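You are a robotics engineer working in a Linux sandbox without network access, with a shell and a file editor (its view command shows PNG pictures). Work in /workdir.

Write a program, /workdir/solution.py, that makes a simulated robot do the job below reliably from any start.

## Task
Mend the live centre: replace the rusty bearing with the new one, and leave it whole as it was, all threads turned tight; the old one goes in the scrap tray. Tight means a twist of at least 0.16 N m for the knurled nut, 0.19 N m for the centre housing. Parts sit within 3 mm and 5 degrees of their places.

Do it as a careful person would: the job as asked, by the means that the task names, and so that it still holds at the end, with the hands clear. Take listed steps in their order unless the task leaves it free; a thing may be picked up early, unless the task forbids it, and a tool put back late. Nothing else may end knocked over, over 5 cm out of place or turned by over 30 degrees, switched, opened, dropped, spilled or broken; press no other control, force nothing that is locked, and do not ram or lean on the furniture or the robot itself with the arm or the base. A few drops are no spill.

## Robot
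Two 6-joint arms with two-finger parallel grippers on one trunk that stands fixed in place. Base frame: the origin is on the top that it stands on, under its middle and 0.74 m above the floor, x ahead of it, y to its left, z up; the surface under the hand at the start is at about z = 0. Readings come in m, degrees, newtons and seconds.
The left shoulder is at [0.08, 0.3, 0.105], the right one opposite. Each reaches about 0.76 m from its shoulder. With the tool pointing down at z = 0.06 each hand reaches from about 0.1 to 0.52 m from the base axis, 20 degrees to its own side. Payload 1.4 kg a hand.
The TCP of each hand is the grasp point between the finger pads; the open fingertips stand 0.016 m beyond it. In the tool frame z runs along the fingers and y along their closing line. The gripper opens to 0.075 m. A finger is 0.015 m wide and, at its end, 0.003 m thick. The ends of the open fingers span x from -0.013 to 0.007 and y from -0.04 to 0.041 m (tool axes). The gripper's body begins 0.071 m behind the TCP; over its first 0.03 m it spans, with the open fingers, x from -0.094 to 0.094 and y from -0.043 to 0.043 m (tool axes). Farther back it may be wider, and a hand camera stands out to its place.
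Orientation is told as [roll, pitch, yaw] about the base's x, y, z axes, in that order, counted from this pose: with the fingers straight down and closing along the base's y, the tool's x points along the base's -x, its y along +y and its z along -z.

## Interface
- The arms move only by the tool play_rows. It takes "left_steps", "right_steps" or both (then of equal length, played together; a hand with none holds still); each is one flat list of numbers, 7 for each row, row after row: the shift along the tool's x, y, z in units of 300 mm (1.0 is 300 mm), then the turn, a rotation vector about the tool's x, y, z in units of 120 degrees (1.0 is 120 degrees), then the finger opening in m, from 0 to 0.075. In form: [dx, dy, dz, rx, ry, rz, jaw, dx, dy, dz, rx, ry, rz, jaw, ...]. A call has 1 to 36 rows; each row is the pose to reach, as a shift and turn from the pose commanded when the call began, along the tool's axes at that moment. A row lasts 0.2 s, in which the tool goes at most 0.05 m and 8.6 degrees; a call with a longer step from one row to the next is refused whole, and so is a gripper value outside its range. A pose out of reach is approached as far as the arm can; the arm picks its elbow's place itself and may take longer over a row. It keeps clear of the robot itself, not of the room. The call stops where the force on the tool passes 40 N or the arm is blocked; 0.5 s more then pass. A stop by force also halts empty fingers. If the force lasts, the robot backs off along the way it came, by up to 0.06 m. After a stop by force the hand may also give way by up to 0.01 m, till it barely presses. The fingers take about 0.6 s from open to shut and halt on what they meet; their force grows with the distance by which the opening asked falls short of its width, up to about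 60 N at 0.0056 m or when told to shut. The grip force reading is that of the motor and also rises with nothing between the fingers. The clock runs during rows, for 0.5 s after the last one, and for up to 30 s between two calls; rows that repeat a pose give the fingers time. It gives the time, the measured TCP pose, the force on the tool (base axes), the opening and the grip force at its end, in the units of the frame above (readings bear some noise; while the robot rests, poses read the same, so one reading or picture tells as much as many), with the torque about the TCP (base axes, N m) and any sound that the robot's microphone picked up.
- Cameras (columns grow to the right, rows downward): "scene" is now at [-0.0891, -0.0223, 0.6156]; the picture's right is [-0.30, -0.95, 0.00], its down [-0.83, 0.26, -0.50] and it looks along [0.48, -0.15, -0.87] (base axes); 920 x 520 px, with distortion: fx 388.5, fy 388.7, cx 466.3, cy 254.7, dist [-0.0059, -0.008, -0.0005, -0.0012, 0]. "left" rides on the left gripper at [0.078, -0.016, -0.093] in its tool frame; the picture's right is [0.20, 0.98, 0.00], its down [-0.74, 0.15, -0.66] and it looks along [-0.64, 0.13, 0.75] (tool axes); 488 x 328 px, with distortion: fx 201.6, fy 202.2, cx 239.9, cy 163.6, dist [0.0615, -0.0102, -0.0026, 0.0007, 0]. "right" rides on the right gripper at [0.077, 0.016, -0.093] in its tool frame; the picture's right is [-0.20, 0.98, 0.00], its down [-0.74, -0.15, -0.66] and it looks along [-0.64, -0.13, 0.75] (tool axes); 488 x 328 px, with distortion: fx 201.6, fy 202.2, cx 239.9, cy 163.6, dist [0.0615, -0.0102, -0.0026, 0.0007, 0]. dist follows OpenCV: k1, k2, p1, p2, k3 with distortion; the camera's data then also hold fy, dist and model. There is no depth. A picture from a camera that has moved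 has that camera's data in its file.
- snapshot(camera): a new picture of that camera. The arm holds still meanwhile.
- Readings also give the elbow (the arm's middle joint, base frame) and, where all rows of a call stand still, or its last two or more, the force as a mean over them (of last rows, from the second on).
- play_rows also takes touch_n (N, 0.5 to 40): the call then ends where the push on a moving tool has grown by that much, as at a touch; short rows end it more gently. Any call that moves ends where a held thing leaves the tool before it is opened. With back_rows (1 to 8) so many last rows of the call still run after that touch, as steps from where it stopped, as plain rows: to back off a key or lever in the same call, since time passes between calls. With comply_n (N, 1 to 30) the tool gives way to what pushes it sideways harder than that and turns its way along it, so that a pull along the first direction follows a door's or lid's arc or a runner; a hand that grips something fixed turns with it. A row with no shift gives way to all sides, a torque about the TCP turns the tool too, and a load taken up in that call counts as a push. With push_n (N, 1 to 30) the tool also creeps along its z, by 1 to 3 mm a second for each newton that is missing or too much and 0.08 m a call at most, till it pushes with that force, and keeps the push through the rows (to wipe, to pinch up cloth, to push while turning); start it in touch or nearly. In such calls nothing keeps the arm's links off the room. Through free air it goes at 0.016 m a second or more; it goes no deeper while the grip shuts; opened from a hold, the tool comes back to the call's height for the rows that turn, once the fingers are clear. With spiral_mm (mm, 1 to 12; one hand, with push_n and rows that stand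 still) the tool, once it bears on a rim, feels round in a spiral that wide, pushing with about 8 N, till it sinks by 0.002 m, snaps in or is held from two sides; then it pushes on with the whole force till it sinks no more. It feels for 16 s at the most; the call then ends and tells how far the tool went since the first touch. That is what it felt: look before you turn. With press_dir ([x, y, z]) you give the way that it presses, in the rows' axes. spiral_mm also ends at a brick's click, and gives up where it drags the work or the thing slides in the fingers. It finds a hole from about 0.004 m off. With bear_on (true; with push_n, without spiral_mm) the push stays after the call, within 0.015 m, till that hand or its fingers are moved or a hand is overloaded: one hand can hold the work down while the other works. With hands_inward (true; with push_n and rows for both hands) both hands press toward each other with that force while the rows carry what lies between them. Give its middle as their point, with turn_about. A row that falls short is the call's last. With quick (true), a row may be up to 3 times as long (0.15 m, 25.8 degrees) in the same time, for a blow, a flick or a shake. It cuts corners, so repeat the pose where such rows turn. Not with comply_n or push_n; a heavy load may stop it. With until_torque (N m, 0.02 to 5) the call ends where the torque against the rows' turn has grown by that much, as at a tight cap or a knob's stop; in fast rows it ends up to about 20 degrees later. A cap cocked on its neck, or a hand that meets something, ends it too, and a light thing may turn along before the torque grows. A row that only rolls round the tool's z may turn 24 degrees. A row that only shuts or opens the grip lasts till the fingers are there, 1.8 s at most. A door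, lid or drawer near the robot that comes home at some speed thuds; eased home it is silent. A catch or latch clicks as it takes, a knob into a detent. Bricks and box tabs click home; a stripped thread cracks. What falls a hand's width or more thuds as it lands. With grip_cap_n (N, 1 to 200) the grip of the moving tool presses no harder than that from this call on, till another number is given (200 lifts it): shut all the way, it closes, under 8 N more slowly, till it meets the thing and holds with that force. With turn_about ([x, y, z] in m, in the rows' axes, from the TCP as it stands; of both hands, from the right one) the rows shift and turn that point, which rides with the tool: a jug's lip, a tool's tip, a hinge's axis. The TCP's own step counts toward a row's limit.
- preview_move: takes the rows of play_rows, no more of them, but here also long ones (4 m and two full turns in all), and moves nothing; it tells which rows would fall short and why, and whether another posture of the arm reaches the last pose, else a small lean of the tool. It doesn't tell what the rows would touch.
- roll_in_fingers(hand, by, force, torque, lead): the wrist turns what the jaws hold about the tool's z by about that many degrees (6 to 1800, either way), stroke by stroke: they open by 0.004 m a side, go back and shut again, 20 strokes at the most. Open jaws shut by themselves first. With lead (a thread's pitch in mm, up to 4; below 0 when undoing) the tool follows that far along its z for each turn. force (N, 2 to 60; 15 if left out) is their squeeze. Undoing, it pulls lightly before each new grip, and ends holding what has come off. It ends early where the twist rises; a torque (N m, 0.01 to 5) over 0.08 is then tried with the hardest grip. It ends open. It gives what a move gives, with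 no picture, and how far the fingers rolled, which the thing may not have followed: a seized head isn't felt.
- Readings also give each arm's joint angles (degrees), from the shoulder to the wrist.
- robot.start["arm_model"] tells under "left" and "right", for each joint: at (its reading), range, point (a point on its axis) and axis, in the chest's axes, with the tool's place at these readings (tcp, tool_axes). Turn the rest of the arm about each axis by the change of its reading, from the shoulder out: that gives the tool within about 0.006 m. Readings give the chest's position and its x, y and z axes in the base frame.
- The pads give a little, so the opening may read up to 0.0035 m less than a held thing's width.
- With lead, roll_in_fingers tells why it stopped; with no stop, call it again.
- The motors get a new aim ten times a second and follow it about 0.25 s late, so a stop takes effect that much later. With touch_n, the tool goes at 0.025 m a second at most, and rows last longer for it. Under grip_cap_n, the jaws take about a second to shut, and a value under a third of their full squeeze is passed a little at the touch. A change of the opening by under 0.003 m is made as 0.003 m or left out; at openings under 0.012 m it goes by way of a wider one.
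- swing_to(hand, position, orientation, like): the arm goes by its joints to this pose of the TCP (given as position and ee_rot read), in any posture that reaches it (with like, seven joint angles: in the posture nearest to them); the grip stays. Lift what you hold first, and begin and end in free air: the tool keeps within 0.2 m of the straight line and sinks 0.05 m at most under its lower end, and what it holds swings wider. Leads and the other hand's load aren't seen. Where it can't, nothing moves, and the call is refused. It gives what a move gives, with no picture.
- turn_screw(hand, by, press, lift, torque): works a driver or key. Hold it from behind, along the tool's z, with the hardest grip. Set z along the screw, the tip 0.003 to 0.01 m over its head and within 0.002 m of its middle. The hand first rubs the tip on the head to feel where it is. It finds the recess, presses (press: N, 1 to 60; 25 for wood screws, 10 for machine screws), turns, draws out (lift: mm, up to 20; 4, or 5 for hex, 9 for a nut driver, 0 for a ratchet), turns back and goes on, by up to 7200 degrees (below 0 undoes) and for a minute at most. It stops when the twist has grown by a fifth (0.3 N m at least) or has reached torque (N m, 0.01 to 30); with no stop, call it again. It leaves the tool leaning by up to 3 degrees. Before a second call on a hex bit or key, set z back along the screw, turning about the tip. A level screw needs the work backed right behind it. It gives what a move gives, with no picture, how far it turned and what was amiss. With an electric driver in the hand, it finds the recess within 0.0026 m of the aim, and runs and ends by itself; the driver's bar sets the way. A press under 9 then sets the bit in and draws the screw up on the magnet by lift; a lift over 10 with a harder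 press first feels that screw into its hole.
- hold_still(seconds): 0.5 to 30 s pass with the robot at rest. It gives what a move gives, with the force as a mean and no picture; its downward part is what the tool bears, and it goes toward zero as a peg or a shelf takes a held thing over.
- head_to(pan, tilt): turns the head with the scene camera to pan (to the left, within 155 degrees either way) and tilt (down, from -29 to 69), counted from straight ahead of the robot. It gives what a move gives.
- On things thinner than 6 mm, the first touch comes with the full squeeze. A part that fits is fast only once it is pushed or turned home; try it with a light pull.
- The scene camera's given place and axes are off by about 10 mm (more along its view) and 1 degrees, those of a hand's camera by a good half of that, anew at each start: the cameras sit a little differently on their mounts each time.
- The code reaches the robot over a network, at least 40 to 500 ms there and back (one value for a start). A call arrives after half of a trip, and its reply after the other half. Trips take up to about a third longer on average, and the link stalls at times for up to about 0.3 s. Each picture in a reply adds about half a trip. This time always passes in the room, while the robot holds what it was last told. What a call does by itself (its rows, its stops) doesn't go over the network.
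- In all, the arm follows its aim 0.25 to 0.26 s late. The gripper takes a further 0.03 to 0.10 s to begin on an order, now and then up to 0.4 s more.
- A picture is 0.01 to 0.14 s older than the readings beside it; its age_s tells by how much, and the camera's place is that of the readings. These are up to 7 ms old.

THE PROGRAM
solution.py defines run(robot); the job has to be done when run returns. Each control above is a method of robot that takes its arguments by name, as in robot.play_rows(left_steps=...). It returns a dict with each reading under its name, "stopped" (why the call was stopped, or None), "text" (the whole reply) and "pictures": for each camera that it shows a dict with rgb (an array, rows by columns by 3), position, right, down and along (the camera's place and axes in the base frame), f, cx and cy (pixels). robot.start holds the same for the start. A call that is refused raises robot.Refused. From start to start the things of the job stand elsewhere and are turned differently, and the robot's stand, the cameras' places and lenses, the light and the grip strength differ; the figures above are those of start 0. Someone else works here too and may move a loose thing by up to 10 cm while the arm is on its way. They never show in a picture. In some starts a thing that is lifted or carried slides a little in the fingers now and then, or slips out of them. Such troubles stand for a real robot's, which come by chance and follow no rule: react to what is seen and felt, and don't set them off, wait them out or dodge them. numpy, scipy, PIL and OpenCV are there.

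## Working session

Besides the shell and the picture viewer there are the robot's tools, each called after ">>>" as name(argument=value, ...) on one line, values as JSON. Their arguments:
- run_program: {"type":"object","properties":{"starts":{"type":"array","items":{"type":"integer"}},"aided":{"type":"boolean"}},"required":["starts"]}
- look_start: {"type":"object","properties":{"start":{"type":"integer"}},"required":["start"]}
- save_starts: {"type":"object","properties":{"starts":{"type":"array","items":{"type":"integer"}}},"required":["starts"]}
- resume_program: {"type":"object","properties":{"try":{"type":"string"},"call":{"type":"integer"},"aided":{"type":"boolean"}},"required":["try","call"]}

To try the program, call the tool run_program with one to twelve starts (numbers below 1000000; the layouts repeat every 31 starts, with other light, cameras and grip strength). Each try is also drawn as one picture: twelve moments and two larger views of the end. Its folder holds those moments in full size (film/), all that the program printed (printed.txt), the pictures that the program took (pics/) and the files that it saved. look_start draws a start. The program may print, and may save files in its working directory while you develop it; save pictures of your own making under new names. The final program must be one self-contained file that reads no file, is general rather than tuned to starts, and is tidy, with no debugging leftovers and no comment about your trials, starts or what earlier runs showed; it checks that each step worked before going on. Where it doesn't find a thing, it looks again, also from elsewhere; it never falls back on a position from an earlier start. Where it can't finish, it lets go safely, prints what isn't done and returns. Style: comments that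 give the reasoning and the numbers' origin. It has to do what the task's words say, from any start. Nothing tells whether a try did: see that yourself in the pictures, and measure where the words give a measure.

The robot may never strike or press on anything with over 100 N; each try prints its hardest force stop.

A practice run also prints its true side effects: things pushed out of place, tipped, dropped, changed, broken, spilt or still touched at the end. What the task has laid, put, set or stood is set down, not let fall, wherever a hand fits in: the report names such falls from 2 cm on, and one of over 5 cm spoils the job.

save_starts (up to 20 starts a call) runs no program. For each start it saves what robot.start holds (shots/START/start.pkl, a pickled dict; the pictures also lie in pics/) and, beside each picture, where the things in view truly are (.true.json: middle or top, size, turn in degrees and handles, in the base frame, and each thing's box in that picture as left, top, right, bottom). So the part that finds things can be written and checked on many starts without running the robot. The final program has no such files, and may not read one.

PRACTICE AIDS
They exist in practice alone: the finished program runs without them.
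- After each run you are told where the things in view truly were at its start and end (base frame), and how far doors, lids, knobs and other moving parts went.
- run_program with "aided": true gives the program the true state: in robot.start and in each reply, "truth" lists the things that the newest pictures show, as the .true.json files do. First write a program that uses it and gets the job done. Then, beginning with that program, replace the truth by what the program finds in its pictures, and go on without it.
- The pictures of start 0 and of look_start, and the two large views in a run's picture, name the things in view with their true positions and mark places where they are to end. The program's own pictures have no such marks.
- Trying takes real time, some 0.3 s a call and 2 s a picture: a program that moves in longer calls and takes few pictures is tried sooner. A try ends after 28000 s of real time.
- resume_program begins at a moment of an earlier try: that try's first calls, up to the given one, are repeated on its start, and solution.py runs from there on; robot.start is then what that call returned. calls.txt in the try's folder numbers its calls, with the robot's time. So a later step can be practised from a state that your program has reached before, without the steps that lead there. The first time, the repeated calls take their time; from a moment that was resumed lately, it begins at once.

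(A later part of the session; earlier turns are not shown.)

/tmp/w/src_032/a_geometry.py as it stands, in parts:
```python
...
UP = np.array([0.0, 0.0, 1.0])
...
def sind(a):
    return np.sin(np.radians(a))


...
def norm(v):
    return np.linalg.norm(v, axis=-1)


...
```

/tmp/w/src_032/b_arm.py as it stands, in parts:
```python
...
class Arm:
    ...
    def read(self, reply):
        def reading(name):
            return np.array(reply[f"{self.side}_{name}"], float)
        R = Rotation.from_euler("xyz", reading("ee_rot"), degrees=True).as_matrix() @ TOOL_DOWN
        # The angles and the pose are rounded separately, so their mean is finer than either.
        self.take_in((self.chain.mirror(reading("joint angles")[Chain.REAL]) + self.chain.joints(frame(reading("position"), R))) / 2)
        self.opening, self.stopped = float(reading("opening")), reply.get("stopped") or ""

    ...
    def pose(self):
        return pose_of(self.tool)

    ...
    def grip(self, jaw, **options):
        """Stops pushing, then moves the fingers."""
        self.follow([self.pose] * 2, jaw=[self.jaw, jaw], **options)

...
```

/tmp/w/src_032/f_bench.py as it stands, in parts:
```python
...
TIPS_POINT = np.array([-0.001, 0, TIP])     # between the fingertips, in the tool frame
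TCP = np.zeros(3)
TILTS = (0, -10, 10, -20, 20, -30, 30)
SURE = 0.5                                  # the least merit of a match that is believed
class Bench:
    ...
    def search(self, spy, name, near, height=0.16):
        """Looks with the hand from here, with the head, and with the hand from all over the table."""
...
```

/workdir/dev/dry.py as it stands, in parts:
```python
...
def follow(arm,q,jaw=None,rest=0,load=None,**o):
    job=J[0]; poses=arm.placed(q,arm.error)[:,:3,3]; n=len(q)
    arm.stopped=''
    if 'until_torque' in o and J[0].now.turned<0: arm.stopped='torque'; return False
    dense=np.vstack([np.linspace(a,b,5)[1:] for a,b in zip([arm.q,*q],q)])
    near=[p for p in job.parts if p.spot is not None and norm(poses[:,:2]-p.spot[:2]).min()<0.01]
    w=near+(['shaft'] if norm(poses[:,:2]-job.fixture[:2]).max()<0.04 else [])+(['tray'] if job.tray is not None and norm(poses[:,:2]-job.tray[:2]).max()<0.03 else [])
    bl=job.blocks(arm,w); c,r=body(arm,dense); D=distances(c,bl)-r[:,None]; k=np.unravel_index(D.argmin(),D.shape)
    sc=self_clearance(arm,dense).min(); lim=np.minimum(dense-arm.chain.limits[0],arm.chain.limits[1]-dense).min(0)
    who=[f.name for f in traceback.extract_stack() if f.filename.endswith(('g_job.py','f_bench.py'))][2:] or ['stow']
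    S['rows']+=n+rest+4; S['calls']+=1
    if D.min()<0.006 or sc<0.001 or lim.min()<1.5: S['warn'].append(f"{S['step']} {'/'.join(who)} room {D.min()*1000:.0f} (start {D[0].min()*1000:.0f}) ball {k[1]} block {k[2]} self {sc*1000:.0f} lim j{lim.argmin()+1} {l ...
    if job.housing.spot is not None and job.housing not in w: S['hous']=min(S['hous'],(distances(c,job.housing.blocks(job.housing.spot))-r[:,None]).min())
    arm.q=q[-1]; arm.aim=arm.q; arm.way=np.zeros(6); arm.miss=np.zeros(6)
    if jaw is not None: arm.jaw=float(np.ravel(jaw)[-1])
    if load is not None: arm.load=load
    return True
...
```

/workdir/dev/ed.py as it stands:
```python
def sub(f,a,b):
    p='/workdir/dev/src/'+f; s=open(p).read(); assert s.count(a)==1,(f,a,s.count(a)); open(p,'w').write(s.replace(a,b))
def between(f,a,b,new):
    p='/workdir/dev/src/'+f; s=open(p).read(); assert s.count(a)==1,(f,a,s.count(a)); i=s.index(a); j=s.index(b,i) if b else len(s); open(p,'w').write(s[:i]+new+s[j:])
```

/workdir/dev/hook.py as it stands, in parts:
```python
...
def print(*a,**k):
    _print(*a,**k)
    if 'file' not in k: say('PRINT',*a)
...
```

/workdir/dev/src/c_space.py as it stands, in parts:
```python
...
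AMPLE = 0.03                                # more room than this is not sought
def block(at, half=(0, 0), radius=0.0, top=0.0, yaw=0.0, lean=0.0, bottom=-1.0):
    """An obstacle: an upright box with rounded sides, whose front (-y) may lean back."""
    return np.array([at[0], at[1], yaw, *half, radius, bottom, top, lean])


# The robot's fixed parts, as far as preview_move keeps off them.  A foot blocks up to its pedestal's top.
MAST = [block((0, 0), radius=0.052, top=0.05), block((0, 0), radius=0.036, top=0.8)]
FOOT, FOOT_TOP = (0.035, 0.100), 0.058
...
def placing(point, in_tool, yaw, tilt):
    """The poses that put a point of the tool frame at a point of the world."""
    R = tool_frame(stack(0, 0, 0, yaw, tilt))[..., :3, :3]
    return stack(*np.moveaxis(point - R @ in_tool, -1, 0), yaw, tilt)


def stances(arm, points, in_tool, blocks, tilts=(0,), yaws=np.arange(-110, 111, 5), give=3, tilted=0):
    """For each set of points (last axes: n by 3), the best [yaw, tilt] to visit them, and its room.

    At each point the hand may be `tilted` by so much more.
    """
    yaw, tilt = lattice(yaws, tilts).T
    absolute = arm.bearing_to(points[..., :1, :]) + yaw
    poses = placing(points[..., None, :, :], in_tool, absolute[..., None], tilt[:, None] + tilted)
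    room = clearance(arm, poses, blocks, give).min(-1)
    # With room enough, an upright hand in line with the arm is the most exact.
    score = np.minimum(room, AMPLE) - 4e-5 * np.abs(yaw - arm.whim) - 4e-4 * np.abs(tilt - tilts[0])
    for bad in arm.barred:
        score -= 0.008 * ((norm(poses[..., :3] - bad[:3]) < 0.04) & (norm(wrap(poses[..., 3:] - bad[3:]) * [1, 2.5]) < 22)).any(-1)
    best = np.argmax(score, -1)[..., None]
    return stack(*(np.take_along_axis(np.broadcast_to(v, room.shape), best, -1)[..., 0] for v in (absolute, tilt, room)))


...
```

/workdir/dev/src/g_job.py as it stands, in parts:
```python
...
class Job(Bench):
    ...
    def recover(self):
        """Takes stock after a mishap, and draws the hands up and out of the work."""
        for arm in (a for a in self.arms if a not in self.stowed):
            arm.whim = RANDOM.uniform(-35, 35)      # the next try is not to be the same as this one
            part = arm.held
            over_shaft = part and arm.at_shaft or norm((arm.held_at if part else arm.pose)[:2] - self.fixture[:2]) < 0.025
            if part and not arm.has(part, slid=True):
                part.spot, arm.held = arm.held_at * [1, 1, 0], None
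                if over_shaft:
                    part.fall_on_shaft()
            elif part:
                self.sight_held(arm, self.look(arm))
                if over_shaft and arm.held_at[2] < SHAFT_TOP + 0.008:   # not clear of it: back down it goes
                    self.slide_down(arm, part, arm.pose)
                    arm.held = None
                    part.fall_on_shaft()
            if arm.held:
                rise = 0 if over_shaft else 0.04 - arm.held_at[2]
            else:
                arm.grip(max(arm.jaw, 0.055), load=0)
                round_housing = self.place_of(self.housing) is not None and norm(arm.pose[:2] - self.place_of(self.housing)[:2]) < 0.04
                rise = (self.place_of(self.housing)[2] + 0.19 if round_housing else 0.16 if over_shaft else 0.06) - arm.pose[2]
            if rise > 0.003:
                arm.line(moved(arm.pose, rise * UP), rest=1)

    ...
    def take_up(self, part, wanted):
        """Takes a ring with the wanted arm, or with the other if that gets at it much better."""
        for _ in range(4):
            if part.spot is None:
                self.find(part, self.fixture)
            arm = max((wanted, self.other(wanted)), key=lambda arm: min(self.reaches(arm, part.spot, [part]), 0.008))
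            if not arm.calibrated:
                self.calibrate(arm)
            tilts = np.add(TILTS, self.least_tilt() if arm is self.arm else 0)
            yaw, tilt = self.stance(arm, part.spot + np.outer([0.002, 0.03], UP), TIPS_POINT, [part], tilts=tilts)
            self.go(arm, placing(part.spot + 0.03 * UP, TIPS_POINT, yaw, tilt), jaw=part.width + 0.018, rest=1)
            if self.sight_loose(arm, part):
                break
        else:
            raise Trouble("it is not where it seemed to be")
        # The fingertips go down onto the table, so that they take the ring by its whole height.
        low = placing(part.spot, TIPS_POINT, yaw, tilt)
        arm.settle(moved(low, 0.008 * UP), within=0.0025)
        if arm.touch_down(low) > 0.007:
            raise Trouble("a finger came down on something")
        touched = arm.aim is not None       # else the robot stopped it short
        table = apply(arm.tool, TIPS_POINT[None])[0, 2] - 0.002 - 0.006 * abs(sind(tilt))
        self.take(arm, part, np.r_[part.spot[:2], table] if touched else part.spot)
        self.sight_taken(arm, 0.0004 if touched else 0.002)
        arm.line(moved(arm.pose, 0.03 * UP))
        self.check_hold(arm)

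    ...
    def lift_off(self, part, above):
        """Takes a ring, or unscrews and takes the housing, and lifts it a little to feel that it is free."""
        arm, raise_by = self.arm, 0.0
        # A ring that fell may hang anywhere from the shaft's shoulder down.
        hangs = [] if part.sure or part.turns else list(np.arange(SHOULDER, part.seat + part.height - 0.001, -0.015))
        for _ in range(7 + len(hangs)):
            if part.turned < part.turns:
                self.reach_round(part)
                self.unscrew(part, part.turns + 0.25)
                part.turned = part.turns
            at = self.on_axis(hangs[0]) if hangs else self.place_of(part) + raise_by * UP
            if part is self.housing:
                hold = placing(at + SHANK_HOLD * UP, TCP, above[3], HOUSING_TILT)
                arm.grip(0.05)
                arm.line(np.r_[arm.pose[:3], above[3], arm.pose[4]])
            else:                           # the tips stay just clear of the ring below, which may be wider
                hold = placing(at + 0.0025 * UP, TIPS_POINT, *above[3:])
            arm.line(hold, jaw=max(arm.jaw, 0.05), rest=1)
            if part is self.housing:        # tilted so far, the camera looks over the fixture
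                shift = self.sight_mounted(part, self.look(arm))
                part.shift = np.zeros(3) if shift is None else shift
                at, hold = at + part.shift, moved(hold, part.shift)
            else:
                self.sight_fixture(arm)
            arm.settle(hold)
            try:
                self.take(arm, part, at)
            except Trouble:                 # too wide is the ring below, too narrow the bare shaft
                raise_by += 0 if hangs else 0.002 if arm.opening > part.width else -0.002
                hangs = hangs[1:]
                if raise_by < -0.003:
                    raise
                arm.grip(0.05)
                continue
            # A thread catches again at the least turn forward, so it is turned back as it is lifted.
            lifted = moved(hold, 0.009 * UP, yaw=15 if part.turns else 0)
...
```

View /workdir/runs/032_start72/film.png

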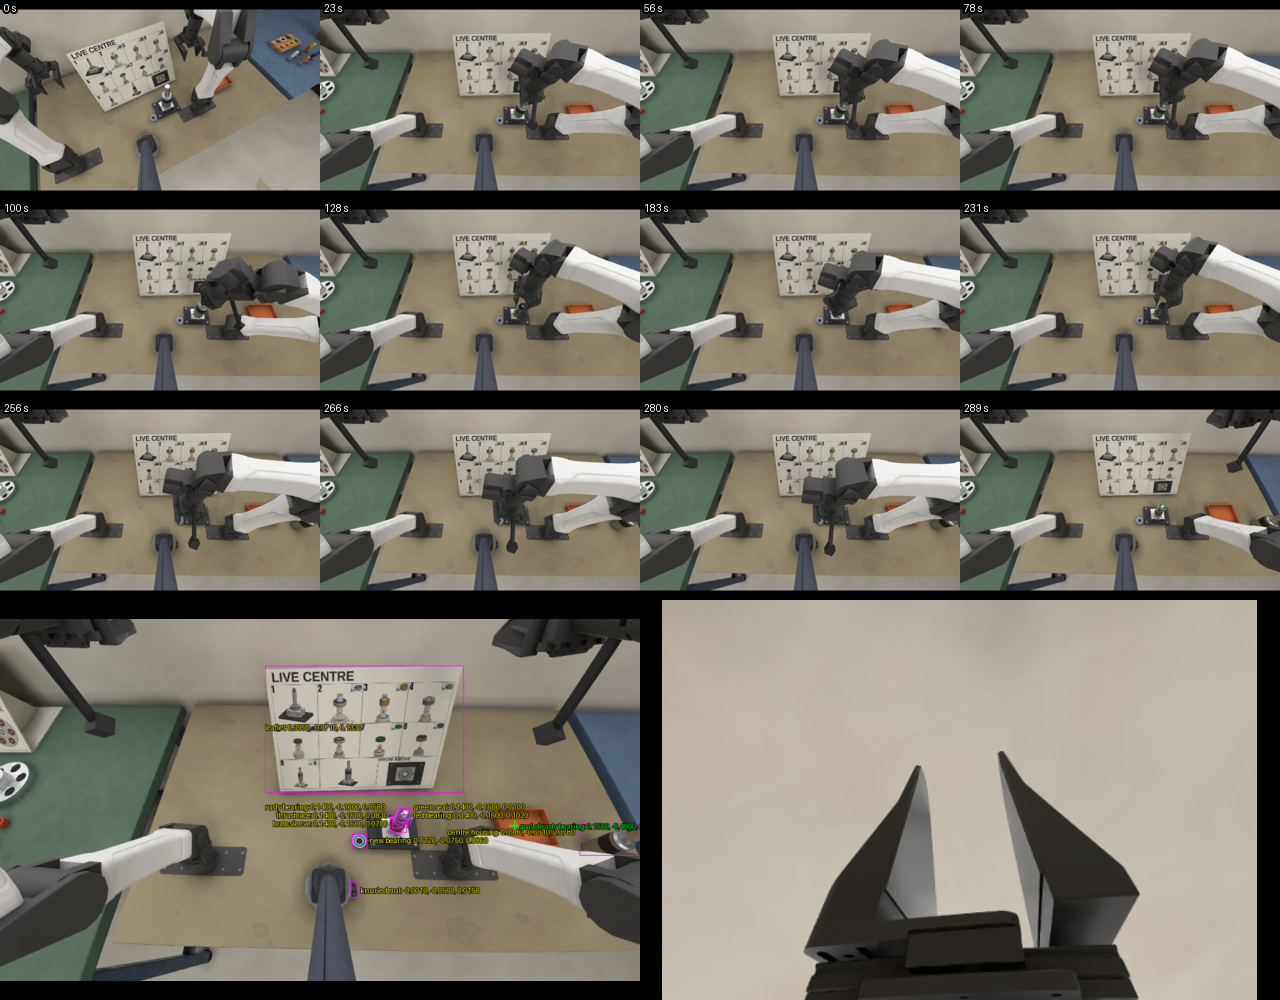

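```bash
cd /workdir/dev; cat > /tmp/w/e4.py <<'EOF'
import sys; sys.path.insert(0,'/workdir/dev')
from ed import *
sub('c_space.py','''# The robot's fixed parts, as far as preview_move keeps off them.  A foot blocks up to its pedestal's top.
MAST = [block((0, 0), radius=0.052, top=0.05), block((0, 0), radius=0.036, top=0.8)]''','''# The robot's fixed parts, as far as preview_move keeps off them.  The mast leans back over its round
# base; a foot blocks up to its pedestal's top.
MAST = [block((0, 0), radius=0.06, top=0.05), block((-0.054, 0), (0, 0.097), 0.027, 0.8, 90, 22)]''')
sub('c_space.py','''    score = np.minimum(room, AMPLE) - 4e-5''','''    score = np.minimum(room, AMPLE) + 2 * np.minimum(room, 0.01) - 4e-5''')
sub('c_space.py','''        score -= 0.008 * (''','''        score -= 0.02 * (''')
sub('f_bench.py','TILTS = (0, -10, 10, -20, 20, -30, 30)','TILTS = (0, -10, 10, -20, 20, -30, 30, -40)')
sub('g_job.py','''        low = placing(part.spot, TIPS_POINT, yaw, tilt)
''','''        corner = 0.006 * abs(sind(tilt))    # the tips are 12 mm wide
        low = placing(part.spot + corner * UP, TIPS_POINT, yaw, tilt)
''')
sub('g_job.py','''[0, 2] - 0.002 - 0.006 * abs(sind(tilt))''','''[0, 2] - 0.002 - corner''')
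sub('g_job.py','''            over_shaft = part and arm.at_shaft or norm((arm.held_at if part else arm.pose)[:2] - self.fixture[:2]) < 0.025
''','''            over_shaft = arm.at_shaft if part else norm(arm.pose[:2] - self.fixture[:2]) < 0.025
''')
sub('g_job.py','''        arm, raise_by = self.arm, 0.0
''','''        arm, raise_by, misses = self.arm, 0.0, 0
''')
between('g_job.py','''            except Trouble:                 # too wide is the ring below''','''                arm.grip(0.05)
                continue''','''            except Trouble as trouble:      # too wide is the ring below, too narrow the bare shaft
                if not hangs:
                    raise_by += -0.002 if isinstance(trouble, Missed) else 0.002
                    misses += isinstance(trouble, Missed)
                if misses == 2:
                    raise
                hangs = hangs[1:]
''')
EOF
python3 /tmp/w/e4.py; cat > /tmp/w/slips.py <<'EOF'
import glob,re
for f in sorted(glob.glob('/workdir/runs/02[4-9]_*/out.txt')+glob.glob('/workdir/runs/03[0-2]_*/out.txt')):
    L=open(f).read().split('\n'); step=''
    fx=next((l for l in L if ' T centre housing' in l),''); fx=re.search(r'\[.*?\]',fx)[0] if fx else ''
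    for i,l in enumerate(L):
        if l.startswith('==='): step=l[4:]
        if 'left the tool' in l and l.startswith('    #'):
            key={'knurled':'nut','green':'seal','red':'red','distance':'distance','thrust':'thrust','brass':'brass','rusty':'rusty','new':'new','centre':'housing'}[step.split()[0]]
            T=[(j-i,x.strip()[2:]) for j,x in enumerate(L[i:i+60],i) if x.startswith('        T ') and key in x.split('[')[0]]
            T=[t for t in T if t[0]<=T[0][0]+8][-1:] if T else T
            print(f.split('/')[-2],'fix',fx[:-8],step,re.search(r'p=(\[.*?\])',l)[1],T)
EOF
python3 /tmp/w/slips.py | cut -c1-210
```

```text
024_start12 fix [0.19, -0.16 centre housing: park [194.2, -169.3, 154.1] [(19, 'centre housing [0.19, -0.16, 0.126] tilt 0 z [0.048, 0.204]')]
024_start14 fix [0.19, 0.09 centre housing: park [188.6, 79.6, 155.7] [(22, 'centre housing [0.19, 0.09, 0.128] tilt 0 z [0.05, 0.206]')]
024_start17 fix [0.14, -0.16 centre housing: park [139.0, -150.1, 158.8] [(26, 'centre housing [0.14, -0.16, 0.128] tilt 0 z [0.05, 0.206]')]
026_start1 fix [0.19, 0.19 red bearing: park [186.3, 183.4, 158.0] [(1, 'red bearing [0.19, 0.19, 0.102] tilt 0 z [0.097, 0.106]')]
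026_start14 fix [0.19, 0.09 distance ring: park [189.4, 79.1, 107.2] [(8, 'black distance ring [0.25, 0.226, 0.032] tilt 1 z [0.027, 0.036]')]
026_start15 fix [0.14, -0.11 rusty bearing: scrap [134.8, -109.3, 139.1] [(1, 'rusty bearing [0.14, -0.11, 0.058] tilt 0 z [0.052, 0.063]')]
026_start25 fix [0.19, -0.11 knurled nut: mount [175.2, -126.5, 138.1] []
026_start25 fix [0.19, -0.11 knurled nut: mount [168.7, -121.0, 138.8] []
026_start25 fix [0.19, -0.11 knurled nut: mount [167.2, -118.4, 139.5] []
026_start25 fix [0.19, -0.11 knurled nut: mount [167.6, -118.0, 140.3] []
026_start25 fix [0.19, -0.11 knurled nut: mount [168.4, -119.4, 139.9] []
026_start25 fix [0.19, -0.11 knurled nut: mount [166.3, -100.0, 143.2] []
026_start25 fix [0.19, -0.11 knurled nut: mount [167.6, -118.5, 140.1] []
026_start25 fix [0.19, -0.11 knurled nut: mount [168.1, -119.9, 139.5] []
026_start25 fix [0.19, -0.11 knurled nut: mount [176.5, -127.1, 137.5] []
026_start9 fix [0.19, -0.06 knurled nut: mount [204.8, -40.2, 133.7] []
026_start9 fix [0.19, -0.06 knurled nut: mount [167.1, -55.1, 141.7] []
026_start9 fix [0.19, -0.06 knurled nut: mount [169.1, -65.8, 139.2] []
026_start9 fix [0.19, -0.06 knurled nut: mount [184.5, -73.3, 140.6] []
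026_start9 fix [0.19, -0.06 knurled nut: mount [170.2, -42.7, 142.9] []
026_start9 fix [0.19, -0.06 knurled nut: mount [169.6, -43.3, 142.6] []
026_start9 fix [0.19, -0.06 knurled nut: mount [168.7, -44.1, 142.6] []
029_start22 fix [0.19, 0.19 knurled nut: mount [201.8, 75.6, 78.7] [(1, 'knurled nut [0.204, 0.083, 0.006] tilt 0 z [0.0, 0.012]')]
029_start22 fix [0.19, 0.19 knurled nut: mount [201.8, 79.7, 47.9] [(25, 'knurled nut [0.187, 0.193, 0.145] tilt 3 z [0.138, 0.152]')]
029_start9 fix [0.19, -0.06 knurled nut: park [193.2, -31.4, 140.1] []
030_start62 fix [0.14, -0.16 red bearing: mount [188.8, -103.7, 180.8] [(1, 'red bearing [0.215, 0.007, 0.005] tilt 0 z [0.0, 0.009]')]
030_start65 fix [0.19, 0.09 rusty bearing: scrap [199.3, -245.0, 126.7] [(1, 'rusty bearing [0.172, -0.296, 0.022] tilt 118 z [-0.003, 0.046]')]
030_start68 fix [0.212, -0.156 centre housing: park [189.9, -1.3, 222.4] [(51, 'centre housing [0.216, -0.159, 0.129] tilt 4 z [0.049, 0.209]')]
030_start70 fix [0.19, 0.09 centre housing: mount [256.9, 375.3, 262.1] [(5, 'centre housing [0.244, 0.418, 0.078] tilt 0 z [0.0, 0.156]')]
030_start77 fix [0.14, -0.11 brass spacer: park [135.0, -112.8, 153.4] [(1, 'brass sleeve [0.14, -0.11, 0.07] tilt 0 z [0.063, 0.077]')]
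030_start77 fix [0.14, -0.11 thrust race: mount [158.1, -17.8, 177.8] [(1, 'thrust race [0.285, 0.072, 0.006] tilt 180 z [0.0, 0.012]')]
030_start77 fix [0.14, -0.11 red bearing: mount [251.8, -79.3, 47.7] [(1, 'red bearing [0.26, -0.072, 0.005] tilt 0 z [0.0, 0.009]')]
030_start77 fix [0.14, -0.11 centre housing: mount [331.5, -532.5, 196.9] [(1, 'centre housing [0.319, -0.526, 0.078] tilt 0 z [0.0, 0.156]')]
031_start46 fix [0.14, -0.11 brass spacer: park [134.3, -109.6, 80.3] [(5, 'brass sleeve [0.14, -0.11, 0.112] tilt 0 z [0.104, 0.119]')]
031_start72 fix [0.14, -0.16 new bearing: mount [372.3, -384.2, 76.5] [(1, 'new bearing [0.371, -0.429, 0.006] tilt 0 z [0.0, 0.011]')]
032_start101 fix [0.19, 0.09 knurled nut: park [195.1, -35.1, 39.6] [(8, 'knurled nut [0.2, -0.027, 0.006] tilt 0 z [0.0, 0.012]')]
032_start101 fix [0.19, 0.09 brass spacer: park [270.8, 285.9, 30.1] [(8, 'brass sleeve [0.249, 0.271, 0.007] tilt 0 z [0.0, 0.014]')]
032_start101 fix [0.19, 0.09 new bearing: mount [195.4, 100.2, 167.4] [(1, 'new bearing [0.22, 0.31, 0.006] tilt 0 z [0.0, 0.011]')]
032_start102 fix [0.19, -0.06 distance ring: park [187.4, -53.8, 107.8] [(13, 'black distance ring [0.312, -0.314, 0.062] tilt 0 z [0.058, 0.066]')]
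032_start68 fix [0.212, -0.156 rusty bearing: scrap [210.7, -152.7, 140.6] [(1, 'rusty bearing [0.212, -0.156, 0.058] tilt 0 z [0.052, 0.063]')]
032_start72 fix [0.14, -0.16 knurled nut: park [144.6, -73.2, 149.5] [(1, 'knurled nut [-0.001, -0.056, 0.015] tilt 90 z [-0.004, 0.033]')]
```

```bash
cd /workdir; sed -i 's/-30, 30, -40)/-30, 30, -34)/' dev/src/f_bench.py; export OMP_NUM_THREADS=1; (python3 dev/dry.py $(seq 0 2 30) > /tmp/w/d0.txt 2>&1 & python3 dev/dry.py $(seq 1 2 30) > /tmp/w/d1.txt 2>&1; wait); cat /tmp/w/d0.txt /tmp/w/d1.txt | sed 's/ calls.*swing//; s/np.float64//g' | cut -c1-200
```

```text
0 right ok t~636 {'cen': (-65, 60, 8), 'knu': (-115, 115, 0)} hous 28 [('cen', 'r', 120, -675), ('rus', 'r', 150, -490)]
2 right ok t~590 {'cen': (-115, 115, 0), 'knu': (-125, 125, 0)} hous 22 [('cen', 'r', 135, -585), ('rus', 'r', 201, -441)]
4 right ok t~591 {'cen': (-90, 90, 0), 'knu': (-125, 125, 0)} hous 20 [('cen', 'r', 240, -480), ('rus', 'r', 448, -378)]
6 right ok t~594 {'cen': (-90, 90, 0), 'knu': (-125, 125, 0)} hous 20 [('cen', 'r', 345, -570), ('rus', 'r', 452, -383)]
8 left ok t~604 {'cen': (-120, 125, 0), 'knu': (-120, 125, 0)} hous 27 [('cen', 'l', 240, 420), ('rus', 'l', 180, -90), ('rus', 'r', 202, -240)]
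10 right ok t~630 {'cen': (-65, 60, 8), 'knu': (-115, 115, 0)} hous 25 [('cen', 'r', 300, -600), ('rus', 'r', 148, -489)]
12 right ok t~594 {'cen': (-80, 75, 8), 'knu': (-125, 125, 0)} hous 19 [('cen', 'r', 390, -495), ('rus', 'r', 200, -491)]
14 left ok t~603 {'cen': (-120, 125, 0), 'knu': (-120, 125, 0)} hous 20 [('cen', 'l', 225, 435), ('rus', 'l', 75, -105), ('rus', 'r', 201, -240)]
16 right ok t~600 {'cen': (-120, 120, 0), 'knu': (-120, 120, 0)} hous 22 [('cen', 'r', 180, -555), ('rus', 'r', 202, -391)]
        survey/stow/travel room 4 (start 4) ball 4 block 8 self 70 lim j4 7.2
18 right ok t~603 {'cen': (-120, 120, 0), 'knu': (-120, 120, 0)} hous 22 [('cen', 'r', 165, -540), ('rus', 'r', 206, -391)]
        survey/stow/travel room -11 (start -11) ball 10 block 8 self 87 lim j4 11.2
20 left ok t~603 {'cen': (-65, 65, 8), 'knu': (-125, 125, 0)} hous 29 [('cen', 'l', 195, 465), ('rus', 'l', 203, -141)]
22 left ok t~611 {'cen': (-65, 65, 8), 'knu': (-125, 125, 0)} hous 24 [('cen', 'l', 135, 600), ('rus', 'l', 203, -141)]
24 right ok t~614 {'cen': (-115, 120, 0), 'knu': (-125, 125, 0)} hous 28 [('cen', 'r', 165, -615), ('rus', 'r', 200, -441), ('new', 'l', 90, 75)]
26 left ok t~612 {'cen': (-120, 125, 0), 'knu': (-120, 125, 0)} hous 22 [('cen', 'l', 195, 480), ('rus', 'l', 255, -15), ('rus', 'r', 201, -240)]
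28 left ok t~612 {'cen': (-120, 125, 0), 'knu': (-120, 125, 0)} hous 22 [('cen', 'l', 180, 480), ('rus', 'l', 90, 75), ('rus', 'r', 201, -241)]
30 right ok t~587 {'cen': (-115, 115, 0), 'knu': (-125, 125, 0)} hous 34 [('cen', 'r', -90, -135), ('rus', 'r', 382, -312)]
1 left ok t~603 {'cen': (-65, 65, 8), 'knu': (-125, 125, 0)} hous 22 [('cen', 'l', 180, 510), ('rus', 'l', 204, -142)]
3 left ok t~603 {'cen': (-120, 125, 0), 'knu': (-120, 125, 0)} hous 20 [('cen', 'l', 255, 405), ('rus', 'l', 180, -90), ('rus', 'r', 201, -240)]
5 right ok t~634 {'cen': (-60, 60, 8), 'knu': (-110, 110, 0)} hous 19 [('cen', 'r', 375, -525), ('rus', 'r', 201, -542)]
7 right ok t~587 {'cen': (-90, 90, 0), 'knu': (-125, 125, 0)} hous 20 [('cen', 'r', 240, -480), ('rus', 'r', 452, -383)]
9 right ok t~600 {'cen': (-120, 120, 0), 'knu': (-120, 120, 0)} hous 22 [('cen', 'r', 165, -555), ('rus', 'r', 201, -391)]
11 right ok t~627 {'cen': (-60, 60, 8), 'knu': (-115, 115, 0)} hous 19 [('cen', 'r', 330, -420), ('rus', 'r', 152, -490)]
13 right ok t~631 {'cen': (-60, 60, 8), 'knu': (-110, 110, 0)} hous 25 [('cen', 'r', 375, -525), ('rus', 'r', 199, -540)]
15 right ok t~600 {'cen': (-85, 80, 0), 'knu': (-125, 125, 0)} hous 20 [('cen', 'r', 315, -525), ('rus', 'r', 137, -459)]
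       new bearing:mount take_up room 4 (start 4) ball 20 block 6 self 69 lim j4 5.4
17 right ok t~630 {'cen': (-60, 60, 8), 'knu': (-115, 115, 0)} hous 20 [('cen', 'r', 330, -540), ('rus', 'r', 153, -490)]
19 right ok t~590 {'cen': (-90, 90, 0), 'knu': (-125, 125, 0)} hous 20 [('cen', 'r', 330, -570), ('rus', 'r', 451, -382)]
        survey/stow/travel room -4 (start -4) ball 16 block 8 self 58 lim j4 2.5
21 left ok t~610 {'cen': (-120, 125, 0), 'knu': (-120, 125, 0)} hous 22 [('cen', 'l', 165, 495), ('rus', 'l', 90, 75), ('rus', 'r', 201, -240)]
23 right ok t~620 {'cen': (-65, 60, 8), 'knu': (-115, 115, 0)} hous 20 [('cen', 'r', 330, -480), ('rus', 'r', 149, -490)]
25 right ok t~588 {'cen': (-115, 115, 0), 'knu': (-125, 125, 0)} hous 22 [('cen', 'r', 135, -585), ('rus', 'r', 206, -442)]
27 right ok t~584 {'cen': (-120, 120, 0), 'knu': (-125, 125, 0)} hous 22 [('cen', 'r', 135, -600), ('rus', 'r', 199, -440)]
       centre housing:park park/go/travel room 5 (start 7) ball 18 block 13 self 79 lim j4 13.5
29 right ok t~587 {'cen': (-115, 115, 0), 'knu': (-125, 125, 0)} hous 19 [('cen', 'r', 390, -480), ('rus', 'r', 200, -441)]
```

```bash
cd /workdir; ls; ls dev dev/src; wc -l dev/src/*; cat dev/build.py; cat dev/hook.py
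```

```text
dev
pics
runs
shots
solution.py
start0
dev:
__pycache__
aims.py
arm3.py
build.py
dry.py
dset.py
e1.py
e10.py
e2.py
e3.py
e4.py
e5.py
e6.py
e7.py
e8.py
e9.py
ed.py
fing.py
fit_body.py
fit_body2.py
fit_err.py
fixcal.py
hook.py
kin.py
kin2.py
lib0.py
lib1.py
lib2.py
logs.py
m1.py
mkset.py
mont.py
replay.py
src
vis0.py
vis1.py
viz.py
x1.py
x10.py
x2.py
x3.py
x4.py
x5.py
x6.py
x7.py
x8.py
x9.py

dev/src:
a_geometry.py
b_arm.py
c_space.py
d_vision.py
e_things.py
f_bench.py
g_job.py
  154 dev/src/a_geometry.py
  236 dev/src/b_arm.py
  145 dev/src/c_space.py
  242 dev/src/d_vision.py
  153 dev/src/e_things.py
  373 dev/src/f_bench.py
  533 dev/src/g_job.py
 1836 total
"""build.py final | dev [extra.py]: joins dev/src/*.py into solution.py"""
import sys,glob,re
mode=sys.argv[1]; out=''
for f in sorted(glob.glob('/workdir/dev/src/[a-z]_*.py')):
    s=open(f).read(); s=re.sub(r'^from [a-z]_\w+ import \*\n','',s,flags=re.M)
    if mode=='final': s=re.sub(r'^.*#DEV\n','',s,flags=re.M)
    out+=s
if mode!='final':
    for f in sys.argv[2:]: out+='\n\n'+open(f).read()
    out+='\n\n'+open('/workdir/dev/hook.py').read()
open('/workdir/solution.py','w').write(out); compile(out,'solution.py','exec'); print(len(out.splitlines()),'lines')
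# ---- development harness
import pickle as _pk, time as _time, traceback as _tb, copy as _copy
np.set_printoptions(precision=2,suppress=True,linewidth=220)
_OUT=[None]; _LAST={'clock':0,'n':0,'truth':None,'pic':0}
def say(*a):
    if _OUT[0] is None: _OUT[0]=open('out.txt','w')
    print(*a,file=_OUT[0],flush=True)
_print=print
def print(*a,**k):
    _print(*a,**k)
    if 'file' not in k: say('PRINT',*a)
def _pack(r):
    r=dict(r); r['pictures']={k:{**v,'rgb':cv2.imencode('.png',v['rgb'])[1]} for k,v in (r.get('pictures') or {}).items()}; return r
def _unpack(r):
    r=dict(r); r['pictures']={k:{**v,'rgb':cv2.imdecode(v['rgb'],-1)} for k,v in r['pictures'].items()}; return r
def truth(name):
    for t in _LAST['truth'] or []:
        if name in t['name']: return t
_VIEWS=[]
def keep_view(v,name):
    flush_views(); _VIEWS.append((v,f"v{_LAST['n']:03d}_{name}.jpg"))
def flush_views():
    import os,sys; sys.path.insert(0,'/workdir/dev'); import viz
    os.makedirs('views',exist_ok=True)
    while _VIEWS:
        v,n=_VIEWS.pop(); viz.save(viz.draw(v,2),'views/'+n)
def tint_of(view,shape,placed):
    px=view.pixels(apply(shape.facing(placed),shape.spots)); ok=view.shows(px)
    return 'tint '+str(np.median(view.sample(view.layers,px)[ok],0)[:3]) if ok.any() else ''
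def check_held(arm):
    key={'knurled nut':'nut','green seal':'seal','red bearing':'red','distance ring':'distance','thrust race':'thrust','brass spacer':'brass'}.get(arm.held.name,arm.held.name); t=truth(key)
    if t:
        M=arm.tool@arm.grasp; c=M[:3,3]+M[:3,2]*arm.held.height/2; say('  held est-true mm',(c-t['centre'])*1000,'tilt est',round(np.degrees(np.arccos(M[2,2])),1),'true',t['tilt'])
class Logged:
    def __init__(s,robot,write=True):
        s.robot=robot; s.start=robot.start; s.Refused=robot.Refused; s.f=open('log.pkl','wb') if write else None; s.keep('start',{},robot.start); s.seen={}
    def keep(s,name,kw,r):
        if s.f: _pk.dump((name,kw,_pack(r)),s.f); s.f.flush()
        if r.get('truth'): _LAST['truth']=r['truth']
    def __getattr__(s,name):
        def call(**kw):
            try: r=getattr(s.robot,name)(**kw)
            except s.Refused as e:
                say('   REFUSED',name,str(e)[:300])
                if s.f: _pk.dump((name,kw,{'refused':str(e),'pictures':{}}),s.f)
                raise
            s.keep(name,kw,r); _LAST['n']+=1; _LAST['clock']=r.get('clock',_LAST['clock'])
            extra=[l for l in r['text'].split('\n') if l and not l.startswith(('left_','right_','clock','chest','head pan','truth','right joints allow','left joints allow','stops so far'))]
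            side='left' if 'left_steps' in kw or kw.get('hand')=='left' else 'right'
            if name=='snapshot': say(f"    #{_LAST['n']} snapshot {kw['camera']}")
            elif side+'_position' in r: say(f"    #{_LAST['n']} t={r['clock']} {name[:5]} {side[0]} n={len(kw.get(side+'_steps',[]))//7} p={(np.array(r[side+'_position'])*1000).round(1).tolist()} e={r[side+'_ee_rot']} F={r[side+'_contact_force']} Tz={r[side+'_ft_torque'][2]} o={r[side+'_opening']} g={r[side+'_grip_force']}",extra or '')
            for t in r.get('truth') or []:
                if 'centre' in t:
                    v=(t['centre'],t.get('tilt')); o=s.seen.get(t['name'])
                    if o is None or np.abs(np.subtract(o[0],v[0])).max()>0.0011 or abs((o[1] or 0)-(v[1] or 0))>1:
                        s.seen[t['name']]=v; say(f"        T {t['name']} {t['centre']} tilt {t.get('tilt')} z {t.get('foot_top_z')}")
            return r
        return call
_run=run
def run(robot):
    t=_time.time(); c=_time.process_time()
    try: _run(Logged(robot))
    except Exception: say(_tb.format_exc()); raise
    finally: flush_views(); say('END sim',_LAST['clock'],'calls',_LAST['n'],'real',round(_time.time()-t),'cpu',round(_time.process_time()-c))
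```

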